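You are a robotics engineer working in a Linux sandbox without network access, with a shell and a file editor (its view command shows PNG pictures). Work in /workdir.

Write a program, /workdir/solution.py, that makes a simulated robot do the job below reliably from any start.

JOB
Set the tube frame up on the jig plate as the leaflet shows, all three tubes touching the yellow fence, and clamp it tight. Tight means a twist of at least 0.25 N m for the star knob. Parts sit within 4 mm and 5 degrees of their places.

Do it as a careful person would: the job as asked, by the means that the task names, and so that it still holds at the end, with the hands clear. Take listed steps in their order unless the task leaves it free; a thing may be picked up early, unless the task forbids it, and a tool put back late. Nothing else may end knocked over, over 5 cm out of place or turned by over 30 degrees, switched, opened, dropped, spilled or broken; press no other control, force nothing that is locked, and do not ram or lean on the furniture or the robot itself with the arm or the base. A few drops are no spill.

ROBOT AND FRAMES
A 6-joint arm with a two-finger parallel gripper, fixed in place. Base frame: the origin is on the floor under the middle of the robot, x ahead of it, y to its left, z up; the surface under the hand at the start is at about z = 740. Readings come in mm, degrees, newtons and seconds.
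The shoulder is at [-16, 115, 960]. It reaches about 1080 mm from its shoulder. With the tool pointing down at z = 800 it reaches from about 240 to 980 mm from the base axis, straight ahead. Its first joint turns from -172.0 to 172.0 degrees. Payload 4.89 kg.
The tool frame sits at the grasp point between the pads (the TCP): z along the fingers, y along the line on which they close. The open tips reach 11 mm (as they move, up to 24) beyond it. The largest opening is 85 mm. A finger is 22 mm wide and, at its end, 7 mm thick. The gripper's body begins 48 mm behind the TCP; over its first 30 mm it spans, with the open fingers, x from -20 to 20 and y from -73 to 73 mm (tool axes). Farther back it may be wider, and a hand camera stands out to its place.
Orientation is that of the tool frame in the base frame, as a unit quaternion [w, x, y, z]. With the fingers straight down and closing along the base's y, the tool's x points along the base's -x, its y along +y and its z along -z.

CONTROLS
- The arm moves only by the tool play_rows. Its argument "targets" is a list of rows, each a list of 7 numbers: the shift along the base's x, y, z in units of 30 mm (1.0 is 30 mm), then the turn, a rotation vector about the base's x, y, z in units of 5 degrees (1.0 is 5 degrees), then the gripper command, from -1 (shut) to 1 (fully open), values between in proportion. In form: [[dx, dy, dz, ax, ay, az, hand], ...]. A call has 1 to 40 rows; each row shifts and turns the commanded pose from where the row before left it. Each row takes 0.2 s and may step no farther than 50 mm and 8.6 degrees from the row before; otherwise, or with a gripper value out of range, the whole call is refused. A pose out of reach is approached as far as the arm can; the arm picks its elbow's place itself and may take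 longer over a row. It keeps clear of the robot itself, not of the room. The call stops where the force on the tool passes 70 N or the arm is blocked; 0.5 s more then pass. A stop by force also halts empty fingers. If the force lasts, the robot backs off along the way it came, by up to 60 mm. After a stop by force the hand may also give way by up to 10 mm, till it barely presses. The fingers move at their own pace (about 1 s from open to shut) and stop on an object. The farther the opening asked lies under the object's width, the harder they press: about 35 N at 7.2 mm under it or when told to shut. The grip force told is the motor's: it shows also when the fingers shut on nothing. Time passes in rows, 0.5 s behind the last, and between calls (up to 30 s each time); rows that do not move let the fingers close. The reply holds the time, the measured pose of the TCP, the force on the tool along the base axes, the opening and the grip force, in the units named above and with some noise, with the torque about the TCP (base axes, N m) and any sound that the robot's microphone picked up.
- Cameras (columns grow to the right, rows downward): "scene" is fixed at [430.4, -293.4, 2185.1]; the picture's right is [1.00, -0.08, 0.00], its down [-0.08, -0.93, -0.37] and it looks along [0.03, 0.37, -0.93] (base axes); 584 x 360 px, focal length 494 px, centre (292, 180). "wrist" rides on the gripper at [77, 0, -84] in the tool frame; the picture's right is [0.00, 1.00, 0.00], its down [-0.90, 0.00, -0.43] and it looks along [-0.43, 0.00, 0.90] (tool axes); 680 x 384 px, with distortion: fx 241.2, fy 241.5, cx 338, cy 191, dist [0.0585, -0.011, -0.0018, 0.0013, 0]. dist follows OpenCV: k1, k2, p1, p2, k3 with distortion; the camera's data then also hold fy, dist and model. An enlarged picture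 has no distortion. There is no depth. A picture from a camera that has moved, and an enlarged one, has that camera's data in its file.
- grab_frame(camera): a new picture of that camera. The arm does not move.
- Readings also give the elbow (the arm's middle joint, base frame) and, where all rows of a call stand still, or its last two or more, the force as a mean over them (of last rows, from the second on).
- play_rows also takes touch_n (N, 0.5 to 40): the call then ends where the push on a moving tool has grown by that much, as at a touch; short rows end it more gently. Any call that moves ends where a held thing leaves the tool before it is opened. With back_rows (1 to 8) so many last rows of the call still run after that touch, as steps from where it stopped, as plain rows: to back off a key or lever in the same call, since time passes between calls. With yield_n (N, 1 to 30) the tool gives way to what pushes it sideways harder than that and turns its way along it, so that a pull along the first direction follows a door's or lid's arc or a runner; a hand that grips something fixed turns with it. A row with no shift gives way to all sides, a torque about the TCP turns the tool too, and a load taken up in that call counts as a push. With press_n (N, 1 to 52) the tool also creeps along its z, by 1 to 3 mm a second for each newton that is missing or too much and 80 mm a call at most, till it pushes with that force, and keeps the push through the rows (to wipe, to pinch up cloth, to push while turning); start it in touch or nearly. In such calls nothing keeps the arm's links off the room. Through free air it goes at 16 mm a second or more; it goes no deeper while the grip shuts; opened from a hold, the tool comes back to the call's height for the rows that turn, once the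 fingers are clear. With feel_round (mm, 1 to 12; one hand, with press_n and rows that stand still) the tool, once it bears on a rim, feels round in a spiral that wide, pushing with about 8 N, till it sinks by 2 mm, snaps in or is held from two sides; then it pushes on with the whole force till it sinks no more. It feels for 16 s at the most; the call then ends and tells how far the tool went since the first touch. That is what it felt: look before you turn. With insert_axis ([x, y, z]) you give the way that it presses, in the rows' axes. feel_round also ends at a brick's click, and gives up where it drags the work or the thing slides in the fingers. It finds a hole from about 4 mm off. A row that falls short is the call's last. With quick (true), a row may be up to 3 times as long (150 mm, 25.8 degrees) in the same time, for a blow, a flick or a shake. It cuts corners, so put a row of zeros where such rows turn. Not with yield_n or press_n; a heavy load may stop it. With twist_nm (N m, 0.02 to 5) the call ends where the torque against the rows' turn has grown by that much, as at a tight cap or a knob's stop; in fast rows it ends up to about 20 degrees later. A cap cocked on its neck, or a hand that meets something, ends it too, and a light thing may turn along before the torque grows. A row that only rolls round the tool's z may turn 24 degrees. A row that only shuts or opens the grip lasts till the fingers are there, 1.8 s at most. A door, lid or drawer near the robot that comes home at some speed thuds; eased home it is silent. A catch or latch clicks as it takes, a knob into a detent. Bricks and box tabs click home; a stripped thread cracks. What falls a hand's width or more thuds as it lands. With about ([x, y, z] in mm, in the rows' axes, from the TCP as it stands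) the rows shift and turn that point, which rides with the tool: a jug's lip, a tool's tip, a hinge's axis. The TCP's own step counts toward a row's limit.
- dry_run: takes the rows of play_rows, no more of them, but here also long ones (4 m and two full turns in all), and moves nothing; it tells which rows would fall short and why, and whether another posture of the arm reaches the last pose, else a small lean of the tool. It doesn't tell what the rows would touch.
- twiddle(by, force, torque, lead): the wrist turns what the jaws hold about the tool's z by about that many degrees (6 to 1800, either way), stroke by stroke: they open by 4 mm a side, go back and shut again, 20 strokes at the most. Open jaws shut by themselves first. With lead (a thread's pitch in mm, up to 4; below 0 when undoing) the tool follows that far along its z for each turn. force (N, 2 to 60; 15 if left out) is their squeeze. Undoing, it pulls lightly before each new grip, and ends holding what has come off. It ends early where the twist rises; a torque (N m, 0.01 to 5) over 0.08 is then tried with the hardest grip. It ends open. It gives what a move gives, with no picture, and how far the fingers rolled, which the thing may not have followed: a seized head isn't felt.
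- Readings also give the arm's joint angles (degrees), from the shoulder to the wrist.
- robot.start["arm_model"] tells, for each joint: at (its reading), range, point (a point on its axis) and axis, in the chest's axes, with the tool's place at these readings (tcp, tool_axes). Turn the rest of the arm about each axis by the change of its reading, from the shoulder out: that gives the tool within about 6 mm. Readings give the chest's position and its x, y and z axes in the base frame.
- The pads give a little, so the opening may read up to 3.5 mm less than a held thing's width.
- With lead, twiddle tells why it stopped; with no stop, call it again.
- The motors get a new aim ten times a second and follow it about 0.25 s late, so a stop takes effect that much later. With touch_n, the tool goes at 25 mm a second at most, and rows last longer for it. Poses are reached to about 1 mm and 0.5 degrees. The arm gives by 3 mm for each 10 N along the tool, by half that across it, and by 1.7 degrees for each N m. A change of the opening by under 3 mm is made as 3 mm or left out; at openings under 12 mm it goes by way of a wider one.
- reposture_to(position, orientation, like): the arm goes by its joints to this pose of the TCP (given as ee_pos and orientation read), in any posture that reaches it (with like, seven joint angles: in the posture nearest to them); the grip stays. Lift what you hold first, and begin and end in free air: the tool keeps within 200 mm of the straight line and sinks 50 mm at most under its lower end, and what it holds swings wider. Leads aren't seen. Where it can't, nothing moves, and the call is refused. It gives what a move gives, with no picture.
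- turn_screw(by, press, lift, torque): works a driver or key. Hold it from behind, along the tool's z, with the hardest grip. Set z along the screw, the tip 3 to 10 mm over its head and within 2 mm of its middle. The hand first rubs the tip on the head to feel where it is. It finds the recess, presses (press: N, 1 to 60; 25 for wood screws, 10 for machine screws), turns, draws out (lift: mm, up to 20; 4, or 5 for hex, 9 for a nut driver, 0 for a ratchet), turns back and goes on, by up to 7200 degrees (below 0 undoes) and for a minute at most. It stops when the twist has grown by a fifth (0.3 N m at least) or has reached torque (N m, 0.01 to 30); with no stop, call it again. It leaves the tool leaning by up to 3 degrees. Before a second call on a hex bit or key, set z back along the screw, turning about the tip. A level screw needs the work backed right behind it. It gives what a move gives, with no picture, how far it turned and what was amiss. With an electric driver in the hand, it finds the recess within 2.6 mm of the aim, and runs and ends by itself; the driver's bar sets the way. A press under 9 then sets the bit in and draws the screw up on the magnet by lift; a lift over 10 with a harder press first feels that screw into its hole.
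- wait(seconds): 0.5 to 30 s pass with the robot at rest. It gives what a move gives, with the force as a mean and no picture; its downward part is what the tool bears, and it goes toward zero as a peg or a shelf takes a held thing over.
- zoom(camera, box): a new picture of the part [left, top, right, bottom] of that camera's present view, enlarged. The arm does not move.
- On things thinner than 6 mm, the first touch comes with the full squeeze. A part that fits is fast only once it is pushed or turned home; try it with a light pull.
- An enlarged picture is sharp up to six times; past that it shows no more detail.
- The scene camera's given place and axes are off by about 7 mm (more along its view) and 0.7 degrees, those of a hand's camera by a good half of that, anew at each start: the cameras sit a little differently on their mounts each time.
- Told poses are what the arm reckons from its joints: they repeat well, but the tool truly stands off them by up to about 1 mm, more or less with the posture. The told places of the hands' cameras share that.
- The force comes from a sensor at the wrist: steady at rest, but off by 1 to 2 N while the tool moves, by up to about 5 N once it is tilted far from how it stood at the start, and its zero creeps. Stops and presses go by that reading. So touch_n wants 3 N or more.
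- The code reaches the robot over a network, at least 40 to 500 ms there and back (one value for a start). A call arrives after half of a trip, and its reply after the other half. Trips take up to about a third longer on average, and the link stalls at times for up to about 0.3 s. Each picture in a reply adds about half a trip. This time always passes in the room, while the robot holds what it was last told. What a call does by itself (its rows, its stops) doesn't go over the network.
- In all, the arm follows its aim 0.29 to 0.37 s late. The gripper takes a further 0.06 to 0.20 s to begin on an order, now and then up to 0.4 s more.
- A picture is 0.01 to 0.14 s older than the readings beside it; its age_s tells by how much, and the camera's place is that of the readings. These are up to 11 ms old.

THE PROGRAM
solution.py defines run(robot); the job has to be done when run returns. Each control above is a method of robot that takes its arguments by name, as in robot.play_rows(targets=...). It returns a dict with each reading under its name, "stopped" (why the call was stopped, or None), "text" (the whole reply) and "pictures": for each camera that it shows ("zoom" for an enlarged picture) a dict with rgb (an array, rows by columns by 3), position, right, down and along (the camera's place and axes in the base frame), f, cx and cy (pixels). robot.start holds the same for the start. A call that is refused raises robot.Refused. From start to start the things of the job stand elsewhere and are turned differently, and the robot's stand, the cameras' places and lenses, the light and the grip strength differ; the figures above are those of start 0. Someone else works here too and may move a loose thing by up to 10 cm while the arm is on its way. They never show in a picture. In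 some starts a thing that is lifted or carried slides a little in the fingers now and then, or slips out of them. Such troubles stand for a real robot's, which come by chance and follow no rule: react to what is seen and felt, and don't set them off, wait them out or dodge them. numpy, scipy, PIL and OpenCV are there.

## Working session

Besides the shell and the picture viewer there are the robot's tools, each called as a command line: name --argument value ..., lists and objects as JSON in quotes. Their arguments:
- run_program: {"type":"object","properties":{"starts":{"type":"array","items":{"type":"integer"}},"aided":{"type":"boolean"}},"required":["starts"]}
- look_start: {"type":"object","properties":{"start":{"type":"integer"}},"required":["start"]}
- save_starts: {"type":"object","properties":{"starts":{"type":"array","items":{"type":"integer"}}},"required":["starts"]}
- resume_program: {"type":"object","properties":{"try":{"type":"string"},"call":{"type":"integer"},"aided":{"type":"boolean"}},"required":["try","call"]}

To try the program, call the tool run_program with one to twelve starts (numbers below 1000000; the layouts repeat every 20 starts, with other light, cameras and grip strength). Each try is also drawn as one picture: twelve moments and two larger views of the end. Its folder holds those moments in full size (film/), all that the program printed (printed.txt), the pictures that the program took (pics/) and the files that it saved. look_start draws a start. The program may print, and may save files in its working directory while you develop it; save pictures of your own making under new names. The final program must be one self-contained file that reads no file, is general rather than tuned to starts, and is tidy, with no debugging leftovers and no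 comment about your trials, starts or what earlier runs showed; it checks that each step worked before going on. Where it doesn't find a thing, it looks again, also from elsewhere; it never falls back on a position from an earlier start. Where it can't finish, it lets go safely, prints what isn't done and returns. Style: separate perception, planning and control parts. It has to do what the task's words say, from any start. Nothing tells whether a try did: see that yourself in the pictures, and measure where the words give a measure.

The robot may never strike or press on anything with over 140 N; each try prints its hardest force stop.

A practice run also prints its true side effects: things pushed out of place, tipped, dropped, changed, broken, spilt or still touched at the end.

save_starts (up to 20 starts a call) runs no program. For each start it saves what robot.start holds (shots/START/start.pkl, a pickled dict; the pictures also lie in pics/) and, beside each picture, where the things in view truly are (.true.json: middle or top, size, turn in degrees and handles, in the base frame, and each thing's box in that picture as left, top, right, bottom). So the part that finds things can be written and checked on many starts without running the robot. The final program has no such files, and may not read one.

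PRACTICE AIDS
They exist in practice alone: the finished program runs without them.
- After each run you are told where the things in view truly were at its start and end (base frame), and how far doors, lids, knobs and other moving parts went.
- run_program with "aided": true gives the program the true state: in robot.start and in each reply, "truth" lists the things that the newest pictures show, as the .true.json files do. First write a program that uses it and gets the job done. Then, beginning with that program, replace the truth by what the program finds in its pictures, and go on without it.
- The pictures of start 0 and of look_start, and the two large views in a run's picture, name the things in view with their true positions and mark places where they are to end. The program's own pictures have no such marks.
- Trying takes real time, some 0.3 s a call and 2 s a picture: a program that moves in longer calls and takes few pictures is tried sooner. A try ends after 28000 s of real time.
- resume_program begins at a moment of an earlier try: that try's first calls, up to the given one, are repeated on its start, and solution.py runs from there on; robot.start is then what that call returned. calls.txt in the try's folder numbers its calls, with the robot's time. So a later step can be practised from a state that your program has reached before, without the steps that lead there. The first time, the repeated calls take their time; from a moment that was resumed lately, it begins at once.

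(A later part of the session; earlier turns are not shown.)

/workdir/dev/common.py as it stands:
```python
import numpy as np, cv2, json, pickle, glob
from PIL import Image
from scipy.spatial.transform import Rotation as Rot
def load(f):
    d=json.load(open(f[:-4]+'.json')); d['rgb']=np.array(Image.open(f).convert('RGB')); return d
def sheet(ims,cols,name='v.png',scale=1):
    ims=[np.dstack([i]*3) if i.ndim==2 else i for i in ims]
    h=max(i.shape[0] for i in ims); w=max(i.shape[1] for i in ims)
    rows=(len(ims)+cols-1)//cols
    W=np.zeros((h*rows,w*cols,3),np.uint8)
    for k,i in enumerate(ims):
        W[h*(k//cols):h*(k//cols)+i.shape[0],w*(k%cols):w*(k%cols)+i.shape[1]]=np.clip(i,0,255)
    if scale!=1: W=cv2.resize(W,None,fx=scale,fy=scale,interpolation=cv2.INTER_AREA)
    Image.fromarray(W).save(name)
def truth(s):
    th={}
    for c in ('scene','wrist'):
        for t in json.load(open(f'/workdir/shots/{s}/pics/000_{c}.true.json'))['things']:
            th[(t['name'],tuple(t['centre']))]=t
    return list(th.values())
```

```bash
cd /workdir/dev && cat p4_arm.py dev_tail.py
```

```text
# ======================================================================================
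# Control: the arm
# ======================================================================================

class Trouble(Exception):
    """A step did not work; the message tells what was seen or felt."""


class Arm:
    """Moves the tool along straight lines, works the fingers and takes pictures.

    `pose` is where the tool is, `aim` where it has been told to be.
    """

    ROW_SHIFT, ROW_TURN, FULL_OPENING = 30.0, 5.0, 85.0
    WIDE = (113, 0, 567, 256)
    STILL = (NOUGHT, NOUGHT)

    def __init__(self, robot):
        self.robot = robot
        self.reach = Reach(robot.start)
        self.mount = np.zeros(6)
        self.note(robot.start)
        self.aim = self.pose
        self.opening = min(self.width, self.FULL_OPENING)
        self.lens = View(robot.start["pictures"]["wrist"])
        self.lens_in_tool = self.pose.inverse() @ self.lens.told

    def note(self, reply):
        w, x, y, z = reply["orientation"]
        self.pose = Pose(np.array(reply["ee_pos"], float), Rotation.from_quat([x, y, z, w]).as_matrix())
        self.width = float(reply["width"])
        self.reply = reply

    def call(self, control, **arguments):
        try:
            return getattr(self.robot, control)(**arguments)
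        except self.robot.Refused as refusal:
            raise Trouble(f"the robot refused {control}: {refusal}") from refusal

    def play(self, steps, **options):
        """Play (shift, rotation vector) steps; returns why they were stopped, or None."""
        hand = 2 * self.opening / self.FULL_OPENING - 1
        for first in range(0, len(steps), 40):
            batch = steps[first:first + 40]
            rows = [[*(shift / self.ROW_SHIFT).tolist(), *(spin / self.ROW_TURN).tolist(), hand] for shift, spin in batch]
            self.note(self.call("play_rows", targets=rows, **options))
            for shift, spin in batch:
                self.aim = Pose(self.aim.p + shift, rotation(spin) @ self.aim.R)
            if self.reply["stopped"] or "press_n" in options or distance(self.aim, self.pose) > 6:
                self.aim = self.pose
            if self.reply["stopped"]:
                return self.reply["stopped"]
        return None

    def move(self, *goals, stride=40.0, rest=1, **options):
        """Go through the goals in turn; returns why the move was stopped, or None."""
        steps = []
        for start, goal in zip((self.aim,) + goals, goals):
            poses = self.reach.between(start, goal, stride, 8.0)
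            steps += [(b.p - a.p, rotation_vector(b.R @ a.R.T)) for a, b in zip(poses, poses[1:])]
        return self.play(steps + [self.STILL] * rest, **options)

    def go(self, *goals, **options):
        """A move through free air."""
        stopped = self.move(*goals, **options)
        if stopped:
            raise Trouble(f"a move was cut short ({stopped})")

    def step(self, shift, stride=15.0):
        self.go(self.aim.shifted(shift), stride=stride)

    def feel(self, shift, force=5.0, stride=3.0):
        """Move slowly until something is touched; returns whether it was."""
        stopped = self.move(self.aim.shifted(shift), stride=stride, rest=0, touch_n=force)
        if stopped and "force" not in stopped:
            raise Trouble(f"a move was cut short ({stopped})")
        return bool(stopped)

    def weigh(self, shift=NOUGHT):
        """Make a small step; returns the force and the torque at rest after it."""
        self.go(self.aim.shifted(shift), rest=4)
        return np.array([self.reply.get("mean force", self.reply["ft_force"]), self.reply["torque"]], float)

    def feel_round(self, radius, force):
        """Press down and circle until what is held drops into its hole."""
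        self.play([self.STILL] * 2, press_n=force, feel_round=radius, insert_axis=[0, 0, -1])

    def set_opening(self, opening):
        self.opening = float(np.clip(opening, 0, self.FULL_OPENING))
        self.play([self.STILL] * 2)

    def screw(self, degrees, torque):
        """Turn what is between the fingers down its thread; returns whether the torque was reached."""
        self.note(self.call("twiddle", by=degrees, force=15, torque=torque, lead=THREAD_PITCH))
        self.aim, self.opening = self.pose, self.width
        return "rose to the torque" in (self.reply["stopped"] or "")

    def look_round(self):
        """The whole pictures of both cameras."""
        return [View(self.call("grab_frame", camera=camera)["pictures"][camera]) for camera in ("scene", "wrist")]

    def look(self, box=WIDE):
        picture = self.call("zoom", camera="wrist", box=[int(v) for v in box])["pictures"]["zoom"]
        hand = finger_solids(self.width) + palm_solids()[:1]
        return View(picture, self.mount, [solid.placed(self.pose) for solid in hand])

    def look_at(self, points, margin=10.0):
        """An enlarged picture of these points and so many mm round them."""
        self.lens.told = self.pose @ self.lens_in_tool
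        self.lens.remount(self.mount)
        uv = self.lens.project(points[self.lens.camera.local(points)[:, 2] > 20])
        size = np.array(self.lens.rgb.shape[1::-1], float)
        pad = margin / self.lens.mm_per_pixel(points.mean(axis=0))
        low, high = np.clip(uv.min(axis=0) - pad, 0, size), np.clip(uv.max(axis=0) + pad, 0, size)
        half = size / 2 * np.clip(np.max((high - low) / size), 1 / 5, 0.99)
        middle = np.clip((low + high) / 2, half, size - half)
        return self.look((*(middle - half), *(middle + half)))


# ======================================================================================
# Control: finding the jig
# ======================================================================================

CALIBRATION_VIEWS = (((0, 0), 0, 340, 0), ((-130, 0), 0, 300, 0), ((130, 0), 0, 300, 0), ((0, 0), -90, 260, 0),
                     ((0, 0), -45, 260, -25), ((0, 0), 45, 260, 18), ((0, 0), 90, 260, 0))


def lookouts(arm):
    """Views in which to seek the jig: those of the start, then new ones from high up over the bench."""
    yield from map(View, arm.robot.start["pictures"].values())
    ahead = bearing(arm.pose.p)
    for swing in (0, -25, -50, -75, 25):
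        arm.go(Pose(heading(ahead + swing) * 520 + UP * 1180, tool_down(ahead + swing, -15)), rest=2)
        yield from arm.look_round()


def find_jig(arm):
    """The jig frame to a few mm."""
    arm.step(UP * max(0.0, 1060 - arm.pose.p[2]), stride=40.0)
    for view in lookouts(arm):
        jig = find_jig_roughly(view, TABLE_Z_GUESS + PLATE_HEIGHT)
        if jig and arm.reach.allows(viewpoint(jig.p, jig.yaw + 90, 340)):
            arm.go(viewpoint(jig.p, jig.yaw + 90, 340), rest=2)
            view = arm.look()
            jig = snap_to_holes(view, find_jig_roughly(view, jig.p[2]) or jig)
            if jig:
                return jig
    raise Trouble("the jig plate is not to be seen")


def measure_jig(arm):
    """The exact jig frame; the same pictures tell how the hand camera sits on its mount."""
    jig, sightings = find_jig(arm), []
    for aim, yaw, away, lean in CALIBRATION_VIEWS:
        arm.go(viewpoint(jig.apply([*aim, 0]), jig.yaw + 90 + yaw, away, lean), rest=2)
        view = arm.look()
        seen = snap_to_holes(view, jig)
        if seen:
            sightings.append((view, *sight_holes(view, seen)))
    if sum(len(places) >= 6 for _, places, _ in sightings) < 3:
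        raise Trouble("too few of the plate's holes are to be seen")
    jig, arm.mount, error = calibrate(sightings, jig)
    if error > 0.6:
        raise Trouble("the pictures of the plate do not agree")
    return jig




# ---- practice only
import pickle, os, json, random, traceback
CFG = json.load(open('/workdir/dev/cfg.json'))
LOG = [None]
JOB = [None]
def say(*what):
    if LOG[0] is None: LOG[0] = open('log.txt', 'w')
    j = JOB[0]
    print(f"[{j.arm.reply['clock']:.0f}]" if j and hasattr(j, 'arm') else '', *what, file=LOG[0], flush=True) if False else LOG[0].write((f"[{j.arm.reply['clock']:.0f}] " if j and hasattr(j, 'arm') else '') + ' '.join(map(str, what)) + '\n')
    LOG[0].flush()
np.set_printoptions(suppress=True)
def where(pose):
    local = JOB[0].bench.jig.inverse() @ pose
    return f"{local.p.round(1).tolist()} yaw {local.yaw:.1f} tilt {angle_between(local.R[:, 2], UP):.1f}"
def tell(p): return f"{p.shape.name} {where(p.pose)} s{p.support:.2f}" if p else None
class Counting:
    def __init__(self, robot, n=0): self.r, self.n, self.start, self.truth = robot, n, robot.start, None
    def __getattr__(self, k):
        f = getattr(self.r, k)
        if k == 'Refused': return f
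        def g(**a):
            self.n += 1
            r = f(**a)
            if k == 'zoom': self.truth = r.get('truth')
            return r
        return g
def state_of(job):
    b = job.bench; P = lambda p: (p.shape.name, p.pose.p, p.pose.R, p.support)
    S = lambda s: (s.pose.p, s.pose.R, s.half, s.radius)
    return dict(jig=(b.jig.p, b.jig.R), table=b.table, leaflet=[S(s) for s in b.leaflet], loose=[P(p) for p in b.loose],
              mounted={STEPS.index(k): P(p) for k, p in b.mounted.items()}, mount=job.arm.mount, opening=job.arm.opening, aim=(job.arm.aim.p, job.arm.aim.R),
              flags={k: getattr(job, k) for k in ('last_place', 'accounted', 'reviewed', 'square', 'tight')})
def bench_of(st):
    N = {s.name: s for s in SHAPES}
    P = lambda t: Part(N[t[0]], Pose(t[1], t[2]), t[3])
    b = Bench(Pose(*st['jig'])); b.table = st['table']; b.leaflet = [Solid(Pose(s[0], s[1]), s[2], s[3]) for s in st['leaflet']]
    b.loose = [P(t) for t in st['loose']]; b.mounted = {STEPS[k]: P(t) for k, t in st['mounted'].items()}
    return b
def pack(v):
    return dict(rgb=v.rgb.astype(np.uint8), position=v.camera.p, right=v.camera.R[:, 0], down=v.camera.R[:, 1], along=v.camera.R[:, 2], f=v.f, cx=v.centre[0], cy=v.centre[1],
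                screens=[(s.pose.p, s.pose.R, s.half, s.radius) for s in v.screens])
def unpack(d): return View(d, np.zeros(6), [Solid(Pose(s[0], s[1]), s[2], s[3]) for s in d['screens']])
def hook(cls, name, before=None, after=None):
    f = getattr(cls, name)
    def g(self, *a, **k):
        b = before(self, *a, **k) if before else None
        r = f(self, *a, **k)
        if after: after(self, r, b, *a, **k)
        return r
    setattr(cls, name, g)
def _adv(job):
    if not job.hand.held: pickle.dump(state_of(job), open(f'state_{job.arm.robot.n:03d}.pkl', 'wb'))
    say('== call', job.arm.robot.n, 'mounted', len(job.bench.mounted), 'loose', len(job.bench.loose), *[k for k in ('accounted', 'reviewed', 'square') if not getattr(job, k)])
def _case(kind):
    def f(b, views, *a):
        j = JOB[0]
        pickle.dump(dict(state=state_of(j), views=[pack(v) for v in views], truth=j.arm.robot.truth), open(f'{kind}_{j.arm.robot.n:03d}.pkl', 'wb'))
        return list(b.loose)
    return f
def _plan(tag):
    def f(s, r, b, plan):
        say(tag, 'width', s.arm.width, 'N', s.arm.reply['gripper_force'], 'held', s.held.pose.p.round(1), 'lean', round(angle_between(plan.grip.held.R[:, 2], -UP)), 'open', plan.opening)
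    return f
def install():
    hook(Job, 'advance', _adv)
    hook(Job, '__init__', lambda s, a: JOB.__setitem__(0, s), lambda s, r, b, a: say('jig', s.bench.jig.p.round(1), round(s.bench.jig.yaw, 2)))
    hook(Job, 'recover', lambda s: say('TROUBLE', str(__import__('sys').exc_info()[1])[:110], 'width', s.arm.width, where(s.arm.pose)))
    hook(Bench, 'find_tumbled', _case('tumbled'), lambda s, r, b, v: say('tumbled', JOB[0].arm.robot.n, [tell(p) for p in s.loose if p not in b], 'missing', [x.name for x in s.missing()]))
    hook(Bench, 'review', _case('review'), lambda s, r, b, v: say('review', JOB[0].arm.robot.n, *[f"{STEPS.index(k)}:{s.miss(k, p)[0].round(1).tolist()}{s.miss(k, p)[1]:.1f}/{p.support:.2f}".replace(' ', '') for k, p in s.mounted.items()]))
    hook(Eye, 'survey', None, lambda s, r, b, *a: say('survey', [(p.shape.name[:2], round(p.support, 2)) for p in s.bench.loose], 'missing', [x.name for x in s.bench.missing()]))
    hook(Eye, 'inspect', None, lambda s, r, b, p: say('inspect', tell(r) or 'NONE for ' + tell(p)))
    hook(Bench, 'resight', None, lambda s, r, b, p, v: say('confirm', (r.pose.p - p.pose.p).round(1), round(wrap(r.pose.yaw - p.pose.yaw), 1), round(r.support, 2)))
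    hook(Hand, 'take', None, _plan('took'))
    hook(Hand, 'sight_held', None, lambda s, r, b, p: say('sight', (r.pose.p - p.p).round(1), rotation_vector(r.pose.R @ p.R.T).round(1), round(r.support, 2)))
    hook(Hand, 'hover', None, lambda s, r, b, g, h: say('hover', (s.arm.pose.p - s.arm.aim.p).round(1), rotation_vector(s.arm.pose.R @ s.arm.aim.R.T).round(1)))
    hook(Hand, 'lower', None, lambda s, r, b, g: say('lower', round(r, 1)))
    hook(Hand, 'let_go', None, lambda s, r, b: say('left', tell(r)))
    hook(Hand, 'shove', lambda s, p: say('shove', p.shift.round()))
    hook(Arm, 'feel_round', None, lambda s, r, b, *a: say('feel_round', (s.reply['stopped'] or 'None')[:90]))
    hook(Arm, 'weigh', None, lambda s, r, b, *a: say('weigh', r[0].round(2), r[1], JOB[0].bench.jig.local(JOB[0].hand.load().pose.p).round(1)))
    hook(Arm, 'screw', None, lambda s, r, b, *a: say('screw', r, s.reply.get('fingers rolled'), s.reply['stopped'], where(s.pose)))
    def _feel(s, r, b, shift, force=5.0, stride=3.0):
        if stride == 1.5: say('push', r, JOB[0].bench.jig.local(s.pose.p).round(1))
    hook(Arm, 'feel', None, _feel)
    if CFG.get('drop'):
        rng = random.Random(); left = [CFG.get('most', 4)]; travel = Hand.travel
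        def dropping(s, goal, opening=None):
            j = JOB[0]
            if s.held and left[0] and s.bench.off_plate(goal.p) < 0 and rng.random() < CFG['drop'].get(s.held.shape.name, 0):
                way = s.planner.route(s.arm.aim, goal, s.arm.width, s.held)
                near = [k for k, p in enumerate(way) if s.bench.off_plate(p.p) < CFG.get('near', 70) and k > 0] or [len(way) - 1]
                k = rng.choice(near); left[0] -= 1; arm = s.arm
                if k > 3: arm.go(*way[:k - 3], stride=20.0, rest=0)
                arm.opening = min(85, arm.width + 20)
                arm.move(*way[max(0, k - 3):k + 2], stride=20.0)
                arm.set_opening(0)
                say('INJECTED drop', s.held.shape.name, where(s.load().pose))
                raise Trouble('injected drop')
            travel(s, goal, opening)
        Hand.travel = dropping
_run = run
def run(robot):
    install()
    try:
        if robot.start['clock'] < 0.5:
            pickle.dump({k: v for k, v in robot.start.items()}, open('start.pkl', 'wb'))
            _run(Counting(robot))
            return
        d, n = CFG['resume']
        c = Counting(robot, int(n)); c.start = pickle.load(open(f'/workdir/runs/{d}/start.pkl', 'rb'))
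        pickle.dump(c.start, open('start.pkl', 'wb'))
        st = pickle.load(open(f'/workdir/runs/{d}/state_{int(n):03d}.pkl', 'rb'))
        job = JOB[0] = Job.__new__(Job); arm = job.arm = Arm(c); arm.note(robot.start)
        arm.mount, arm.opening, arm.aim = st['mount'], st['opening'], Pose(*st['aim'])
        job.bench = bench_of(st); job.planner = Planner(job.bench, arm.reach); job.eye = Eye(arm, job.planner); job.hand = Hand(arm, job.planner, job.eye)
        job.__dict__.update(st['flags'])
        if CFG.get('hook'): exec(open('/workdir/dev/' + CFG['hook']).read(), {**globals(), 'job': job})
        else:
            job.work(); print(job.faults())
    except Exception:
        say(traceback.format_exc()); raise
```

```bash
cd /workdir/dev && cat p5_job.py
```

```text
# ======================================================================================
# Control: looking for parts
# ======================================================================================

SURVEY_VIEWS = ((320, -150, 0), (320, -90, -22), (0, -90, -22), (0, -150, 0), (-350, -150, 0), (-350, -90, -22))
SURVEY_HEIGHT = 410.0


class Eye:
    """Carries the hand camera about and keeps the bench up to date."""

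    def __init__(self, arm, planner):
        self.arm, self.planner, self.bench = arm, planner, planner.bench

    def view_from(self, tool):
        arm = self.arm
        arm.opening = Arm.FULL_OPENING
        arm.go(*self.planner.route(arm.aim, tool, arm.opening), rest=2)
        return arm.look()

    def close_up(self, part):
        return self.arm.look_at(part.points())

    def examine(self, point, away):
        """Look at a place from two sides, and from a third if a part is still missing; returns the views."""
        tools = self.planner.vantages(point, away)
        views = [self.view_from(tool) for tool in tools[:2][::-1]][::-1]
        self.bench.update(views[:1], views[1:])
        if self.bench.missing():
            views += [self.view_from(tool) for tool in tools[2:]]
            self.bench.update(views[1:], views[:1])
            self.bench.find_tumbled(views)
        return views

    def survey(self, shift=NOUGHT):
        """Look over the whole bench, and more closely at what may be a missing part."""
        bench, views = self.bench, []
        for x, y, lean in SURVEY_VIEWS:
            axes = tool_down(bench.jig.yaw + 90, lean)
            views.append(self.view_from(Pose(bench.jig.apply([x, y, SURVEY_HEIGHT] + shift) - axes @ CAMERA_IN_TOOL, axes)))
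        if bench.table is None:
            bench.table = find_table(views, bench.jig)
        leaflet = not bench.leaflet and find_leaflet(views, bench.jig)
        if leaflet:
            bench.leaflet = [solid.placed(leaflet) for solid in leaflet_solids()]
        doubtful = [part for part in bench.update(views) if part.shape in bench.missing()]
        for part in doubtful[:4]:
            if part.shape in bench.missing():
                self.examine(part.pose.p, 190 + part.shape.length / 2)

    def search(self, near, needed):
        """Look for missing parts: round a point, over the bench and, for one that is needed now, from elsewhere."""
        bench = self.bench
        if near is not None and bench.missing():
            self.examine(near, 310)
        if bench.missing():
            self.survey()
        for shift in ((110, 40, -40), (-110, -40, -40)):
            if needed in bench.missing() and not any(part.shape is needed for part in bench.loose):
                self.examine(bench.jig.p, 330)
                self.survey(np.array(shift, float))

    def inspect(self, part):
        """Look at a loose part from near by; returns it as it lies now, or None if it is no longer there."""
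        bench = self.bench
        bench.loose.remove(part)
        older = list(bench.loose)
        views = self.examine(part.pose.p, 170 + part.shape.length / 2)
        seen = [other for other in bench.loose
                if other.shape is part.shape and other not in older and distance(other.pose, part.pose) < 45]
        if not seen:
            return None
        part = min(seen, key=lambda other: distance(other.pose, part.pose))
        bench.refine(part, views)
        return part

    def confirm(self, part):
        """Check in a new picture that a part is where it should be; returns where exactly it is."""
        seen = self.bench.resight(part, self.close_up(part))
        if seen.support < 0.4:
            raise Trouble(f"the {part.shape.name} is not where it should be")
        return seen.pose

    def review(self):
        """Check the mounted parts in two pictures of the jig."""
        tools = self.planner.vantages(self.bench.jig.apply([-35, 0, 30]), 330)
        self.bench.review([self.view_from(tool) for tool in tools[:2][::-1]])


# ======================================================================================
# Control: handling parts
# ======================================================================================

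class Hand:
    """Takes, carries, sets down and pushes parts.  `held` is the part in the tool frame, if any."""

    def __init__(self, arm, planner, eye):
        self.arm, self.planner, self.bench, self.eye = arm, planner, planner.bench, eye
        self.held = self.grip = self.sighted = None

    def travel(self, goal, opening=None):
        arm = self.arm
        if opening is not None:
            arm.opening = opening
        arm.go(*self.planner.route(arm.aim, goal, max(arm.width, arm.opening), self.held),
               stride=20.0 if self.held else 40.0, rest=2)

    def load(self):
        """The held part where it is now."""
        return Part(self.held.shape, self.arm.pose @ self.held.pose, 1.0)

    def is_holding(self):
        return self.held is not None and self.arm.width > self.grip.width - 7

    def sight_held(self, pose):
        """The held part in the tool frame as a new picture shows it, starting from a guess."""
        arm = self.arm
        part = Part(self.held.shape, arm.pose @ pose)
        freedom = (0.1, 0.1, 5.0, 0.1, 0.1, 0.3) if part.shape.is_round else (1.0, 0.1, 5.0, 0.1, 5.0, 0.3)
        view = self.eye.close_up(part)
        seen = fit_part([view], part, freedom, [], turn(UP, bearing(arm.pose.R[:, 1]) - 90))
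        return Part(part.shape, arm.pose.inverse() @ seen.pose, plain_support([view], seen, []))

    def follow_slide(self):
        """Check that the part is still held, and follow it if it has slid between the fingers."""
        held = self.held
        if not self.is_holding():
            raise Trouble(f"the {held.shape.name} has left the fingers")
        seen = self.sight_held(self.sighted)
        slide = seen.pose @ self.sighted.inverse()
        if seen.support > 0.35 and np.linalg.norm(slide.apply(held.points()) - held.points(), axis=1).max() > 1.5:
            held.pose, self.sighted = slide @ held.pose, seen.pose

    def take(self, plan):
        """Grip a part, having checked in pictures that it is still there, and lift it."""
        arm, part = self.arm, plan.part
        out = way_out(plan.pick)
        self.travel(plan.pick.shifted(out * 40), plan.opening)
        seen = self.eye.confirm(part)
        part.pose = Pose(seen.p, part.pose.R if part.shape is PIN else seen.R)
        arm.go(plan.pick.shifted(out * 32))
        self.planner.failed_picks.append(plan.pick)
        if arm.feel(-out * 32, 6.0):
            raise Trouble(f"the fingers met something on their way down to the {part.shape.name}")
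        place = arm.pose.local(self.eye.confirm(part).p)
        arm.set_opening(0)
        if not -6 < arm.width - plan.grip.width < 4:
            raise Trouble(f"the fingers shut to {arm.width:.0f} mm on the {part.shape.name}")
        self.planner.failed_picks.pop()
        self.bench.loose.remove(part)
        self.grip = plan.grip
        self.held = Part(part.shape, Pose(np.array([place[0], plan.grip.held.p[1], place[2]]), plan.grip.held.R))
        self.sighted = self.sight_held(self.held.pose).pose
        arm.step(UP * 40)

    def tool_for(self, goal):
        return goal @ self.held.pose.inverse()

    def height_over(self, goal):
        return self.load().pose.p[2] - goal.p[2]

    def hover(self, goal, height):
        """Bring the held part so high over a goal, looking at it on the way down."""
        self.travel(self.tool_for(goal).shifted(UP * (height + 20)))
        self.arm.step(-UP * 12, stride=10.0)
        self.follow_slide()
        self.arm.go(self.tool_for(goal).shifted(UP * height), stride=10.0, rest=2)

    def lower(self, goal):
        """Lower the held part until it bears on something; returns how high over the goal that is."""
        self.arm.feel(-UP * (self.height_over(goal) + 6))
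        if abs(self.height_over(goal)) > 2:
            self.follow_slide()
        return self.height_over(goal)

    def let_go(self):
        """Open the fingers and draw them off; returns the part as it was left."""
        arm, part = self.arm, self.load()
        arm.set_opening(arm.width + RELEASE)
        self.held = None
        arm.step(way_out(arm.aim) * 40)
        return part

    def set_down(self, goal):
        """Put the held part on the open table."""
        self.travel(self.tool_for(goal).shifted(UP * 25))
        self.arm.feel(-UP * 35)
        self.bench.loose.append(self.let_go())

    def put_aside(self):
        """Put the held part on the open table near by, or where it is if there is no such place."""
        options = (self.planner.best_goal(self.grip, goals) for goals in self.planner.better_places(self.load()))
        best = next(filter(None, options), None)
        if best:
            self.set_down(best[1])
        else:
            self.set_down_here()

    def set_down_here(self):
        self.arm.feel(-UP * (self.load().points()[:, 2].min() - self.bench.table_z + 8))
        self.bench.loose.append(self.let_go())

    def back_off(self):
        """Get clear of whatever the hand has met, keeping hold of a part only if it is still gripped."""
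        arm = self.arm
        if not self.held:
            arm.set_opening(max(arm.width + RELEASE, arm.opening) if arm.opening < arm.width - 3 else arm.opening)
        arm.move(arm.aim.shifted((UP if self.held else way_out(arm.aim)) * 36), stride=12.0, rest=2)
        if not self.is_holding():
            self.held = None

    def shove(self, plan):
        arm = self.arm
        self.travel(plan.start.shifted(UP * 45), 0.0)
        self.eye.confirm(plan.part)
        if arm.feel(-UP * 45, 6.0) or arm.feel(plan.shift, 12.0):
            raise Trouble(f"the fingers met something while pushing the {plan.part.shape.name}")
        back = plan.shift / np.linalg.norm(plan.shift) * -4
        arm.go(arm.aim.shifted(back), arm.aim.shifted(back + UP * 45), stride=15.0)
        plan.part.pose = plan.part.pose.shifted(plan.shift + 1.5 * back)

    def push_home(self, side, way):
        """Push a tube at a point of its side (jig frame) with the shut fingers' edge until it stops."""
        arm, jig = self.arm, self.bench.jig
        side, way = jig.apply(side), jig.R @ way
        yaw = min(bearing(way), bearing(-way), key=lambda yaw: self.planner.strain(Pose(side, tool_down(yaw))))
        home = Pose(side - way * 11 + UP * (tip_reach(0) + 4), tool_down(yaw))
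        self.travel(home.shifted(UP * 40 - way * 11), 0.0)
        if arm.feel(-UP * 40, 6.0):
            raise Trouble("the fingers met something on their way down beside a tube")
        for force in (9.0, 18.0):
            touched = arm.feel(way * ((home.p - arm.aim.p) @ way + 6), force, stride=1.5)
            short = (home.p - arm.pose.p) @ way
            if short < 2:
                break
        arm.go(arm.aim.shifted(-way * 5), arm.aim.shifted(UP * 40 - way * 5), stride=15.0)
        if not touched or short > 2:
            raise Trouble(f"a tube that was pushed home stops {short:.0f} mm short of its place")


# ======================================================================================
# The job
# ======================================================================================

MOST_ACTIONS, MOST_TROUBLES = 60, 14
TIGHT = 0.5


class Job:
    """Works through the leaflet, one checked action at a time."""

    def __init__(self, arm):
        self.arm = arm
        self.bench = Bench(measure_jig(arm))
        self.planner = Planner(self.bench, arm.reach)
        self.eye = Eye(arm, self.planner)
        self.hand = Hand(arm, self.planner, self.eye)
        self.last_place = None
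        self.accounted = self.reviewed = self.square = self.tight = False

    # ---- seating a part that hovers over its place

    def seat_in_hole(self, step, goal):
        """A pin into its hole, or the bar over the stud."""
        if self.hand.lower(goal) > step.rim / 2:
            self.arm.feel_round(3.0, 10.0)
            self.hand.lower(goal)

    def seat_long_tube(self, _step, goal):
        self.hand.lower(goal)

    def seat_short_tube(self, step, goal):
        """Ease it in between the long tubes, shifting it away from whichever end catches."""
        arm, hand, across = self.arm, self.hand, self.bench.jig.R[:, 1]
        for _ in range(7):
            over, free = arm.aim, arm.weigh()
            while hand.height_over(goal) > step.rim - 4:
                force, torque = arm.weigh(-UP * 1.2) - free
                if force[2] > 1.5:
                    break
            else:
                hand.lower(goal)
                return
            contact = arm.pose.p + np.cross(UP, torque) / force[2] * 1000
            side = np.sign((contact - hand.load().pose.p) @ across)
            arm.go(over, over.shifted(-across * side * 0.8), stride=5.0)

    def seat_knob(self, step, goal):
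        """Set it on the stud and start it on the thread."""
        if self.hand.lower(goal) > step.rim - 1.2:
            self.arm.feel_round(2.5, 8.0)
        if self.hand.height_over(goal) < step.rim + 3:
            self.arm.screw(360, TIGHT)

    # ---- actions

    def mount(self, step, plan):
        hand, shape = self.hand, step.shape
        seat = {LONG_TUBE: self.seat_long_tube, SHORT_TUBE: self.seat_short_tube, KNOB: self.seat_knob}
        hand.take(plan)
        hand.hover(plan.goal, step.rim + 4)
        seat.get(shape, self.seat_in_hole)(step, plan.goal)
        height = hand.height_over(plan.goal)
        if height > step.play[2] + 2:
            raise Trouble(f"the {shape.name} stops {height:.0f} mm over its place")
        part = hand.let_go()
        self.bench.mounted[step] = part
        if shape is KNOB:
            self.reviewed = False
            return
        part.pose = plan.goal
        part.pose = self.eye.confirm(part)
        if shape is LONG_TUBE:
            self.push_home(step, step.pushes)
        if shape is SHORT_TUBE:
            self.square = False

    def push_home(self, step, pushes):
        for side, way in pushes:
            self.hand.push_home(side, way)
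        self.bench.mounted[step].pose = self.bench.jig @ step.place

    def square_up(self):
        """Push the long tubes against their pins, then all three against the fence."""
        for which in (slice(1, None), slice(0, 1)):
            for step in STEPS:
                if step.pushes:
                    self.push_home(step, step.pushes[which])
        self.square = True

    def fetch(self, part, step=None):
        """Look at a loose part, then mount it or else put it where and how it is easier to take."""
        planner, self.last_place = self.planner, part.pose.p
        part = self.eye.inspect(part)
        if not part:
            self.accounted = False
        elif plan := step and planner.mounting(part, step):
            self.mount(step, plan)
        elif plan := planner.relocation(part):
            self.hand.take(plan)
            self.hand.set_down(plan.goal)
        elif plan := planner.shove(part):
            self.hand.shove(plan)
        else:
            raise Trouble(f"there is no room to take the {part.shape.name}")

    def choose(self, step):
        """The loose part that is easiest to bring to this step's place."""
        def cost(part):
            plan = self.planner.mounting(part, step)
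            return plan.cost if plan else np.inf
        return min((part for part in self.bench.loose if part.shape is step.shape), key=cost, default=None)

    def tighten(self):
        """Screw the knob down until the wrist feels the full twist."""
        arm, knob = self.arm, self.bench.mounted[KNOB_STEP]
        centre = np.append(knob.pose.p[:2], self.bench.jig.apply(KNOB_STEP.place.p)[2] + tip_reach(KNOB_FLATS) - 6)
        tool = min((Pose(centre, tool_down(knob.pose.yaw + yaw)) for yaw in range(0, 360, 60)), key=self.planner.strain)
        self.hand.travel(tool.shifted(UP * 40), KNOB_FLATS + 18)
        if arm.feel(-UP * 40, 6.0):
            raise Trouble("the fingers met something on their way down to the star knob")
        for _ in range(5):
            self.tight = arm.screw(1080, TIGHT)
            if self.tight:
                break
            arm.go(Pose(centre, tool_down(bearing(arm.pose.R[:, 1]) - 90)))
        arm.set_opening(KNOB_FLATS + 18)
        arm.step(UP * 45)
        if not self.tight:
            raise Trouble("the star knob does not come tight")

    def advance(self):
        """Take the next action; returns whether there was any left."""
        bench, step = self.bench, next(iter(self.bench.open_steps()), None)
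        if self.hand.held:
            self.hand.put_aside()
        elif not self.accounted:
            self.eye.search(self.last_place, step and step.shape)
            self.accounted = True
        elif bench.strays():
            self.fetch(bench.strays()[0])
            self.reviewed = self.square = False
        elif bench.mounted and not self.reviewed:
            self.eye.review()
            self.reviewed, self.last_place = True, bench.jig.p
            self.accounted = not bench.missing()
        elif step in (BAR_STEP, KNOB_STEP) and not self.square:
            self.square_up()
            self.reviewed = False
        elif step:
            part = self.choose(step)
            if not part:
                raise Trouble(f"no {step.shape.name} is to be seen")
            self.fetch(part, step)
        elif not self.tight:
            self.tighten()
            self.reviewed = False
        else:
            return False
        return True

    def recover(self):
        """After a trouble, take nothing on the jig for granted."""
        if self.hand.held:
            self.last_place = np.append(self.hand.load().pose.p[:2], self.bench.jig.p[2])
        self.hand.back_off()
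        self.accounted = self.reviewed = self.square = False

    def work(self):
        troubles = 0
        for _ in range(MOST_ACTIONS):
            try:
                if troubles > MOST_TROUBLES or not self.advance():
                    break
            except Trouble as trouble:
                print(f"Trying again: {trouble}.")
                troubles += 1
                self.recover()

    def faults(self):
        """What is not as the leaflet has it."""
        found = [f"a {step.shape.name} is not in its place" for step in self.bench.open_steps()]
        for step, part in self.bench.mounted.items():
            shift, angle = self.bench.miss(step, part)
            if np.abs(shift).max() > 3 or angle > 4 or (step.shape in TUBES and shift[0] > 1.5):
                found.append(f"a {step.shape.name} is {np.linalg.norm(shift):.0f} mm and {angle:.0f} degrees off its place")
        return found + ["the star knob is not tight"] * (not self.tight)


def run(robot):
    job = Job(Arm(robot))
    job.work()
    faults = job.faults()
    print("Not done: " + "; ".join(faults) + "." if faults else "The frame is set up and clamped.")
```

```bash
cd /workdir/runs && ls | tail -30; ls -d *020* ; cat /workdir/dev/show2.py
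```

```text
013_start31
013_start32
013_start33
013_start34
013_start35
013_start36
013_start37
013_start38
013_start39
014_start2
015_start2
016_start0
016_start1
016_start3
016_start5
016_start8
016_start9
017_start1
018_start1
019_start1
020_start0
020_start1
020_start12
020_start14
020_start16
020_start2
020_start4
020_start5
020_start8
020_start9
020_start0
020_start1
020_start12
020_start14
020_start16
020_start2
020_start4
020_start5
020_start8
020_start9
from common import *
import sys
# show2.py cols scale run:t0:t1[:step] ...   pictures by robot time
ims=[]
for a in sys.argv[3:]:
    r,t0,t1,*st=a.split(':'); d=f'/workdir/runs/{r}'; fs=sorted(glob.glob(d+'/pics/*zoom.png'))
    ts=[float(l.split()[1]) for l in open(d+'/calls.txt') if 'zoom' in l][-len(fs):]
    for f,t in [(f,t) for f,t in zip(fs,ts) if float(t0)<=t<=float(t1)][::int(st[0]) if st else 1]:
        im=load(f)['rgb'].copy(); cv2.putText(im,f'{r[-7:]} {t:.0f}s {f[-12:-9]}',(5,30),0,.9,(255,255,0),2); ims.append(im)
sheet(ims,int(sys.argv[1]),'/workdir/v.png',float(sys.argv[2]))
```

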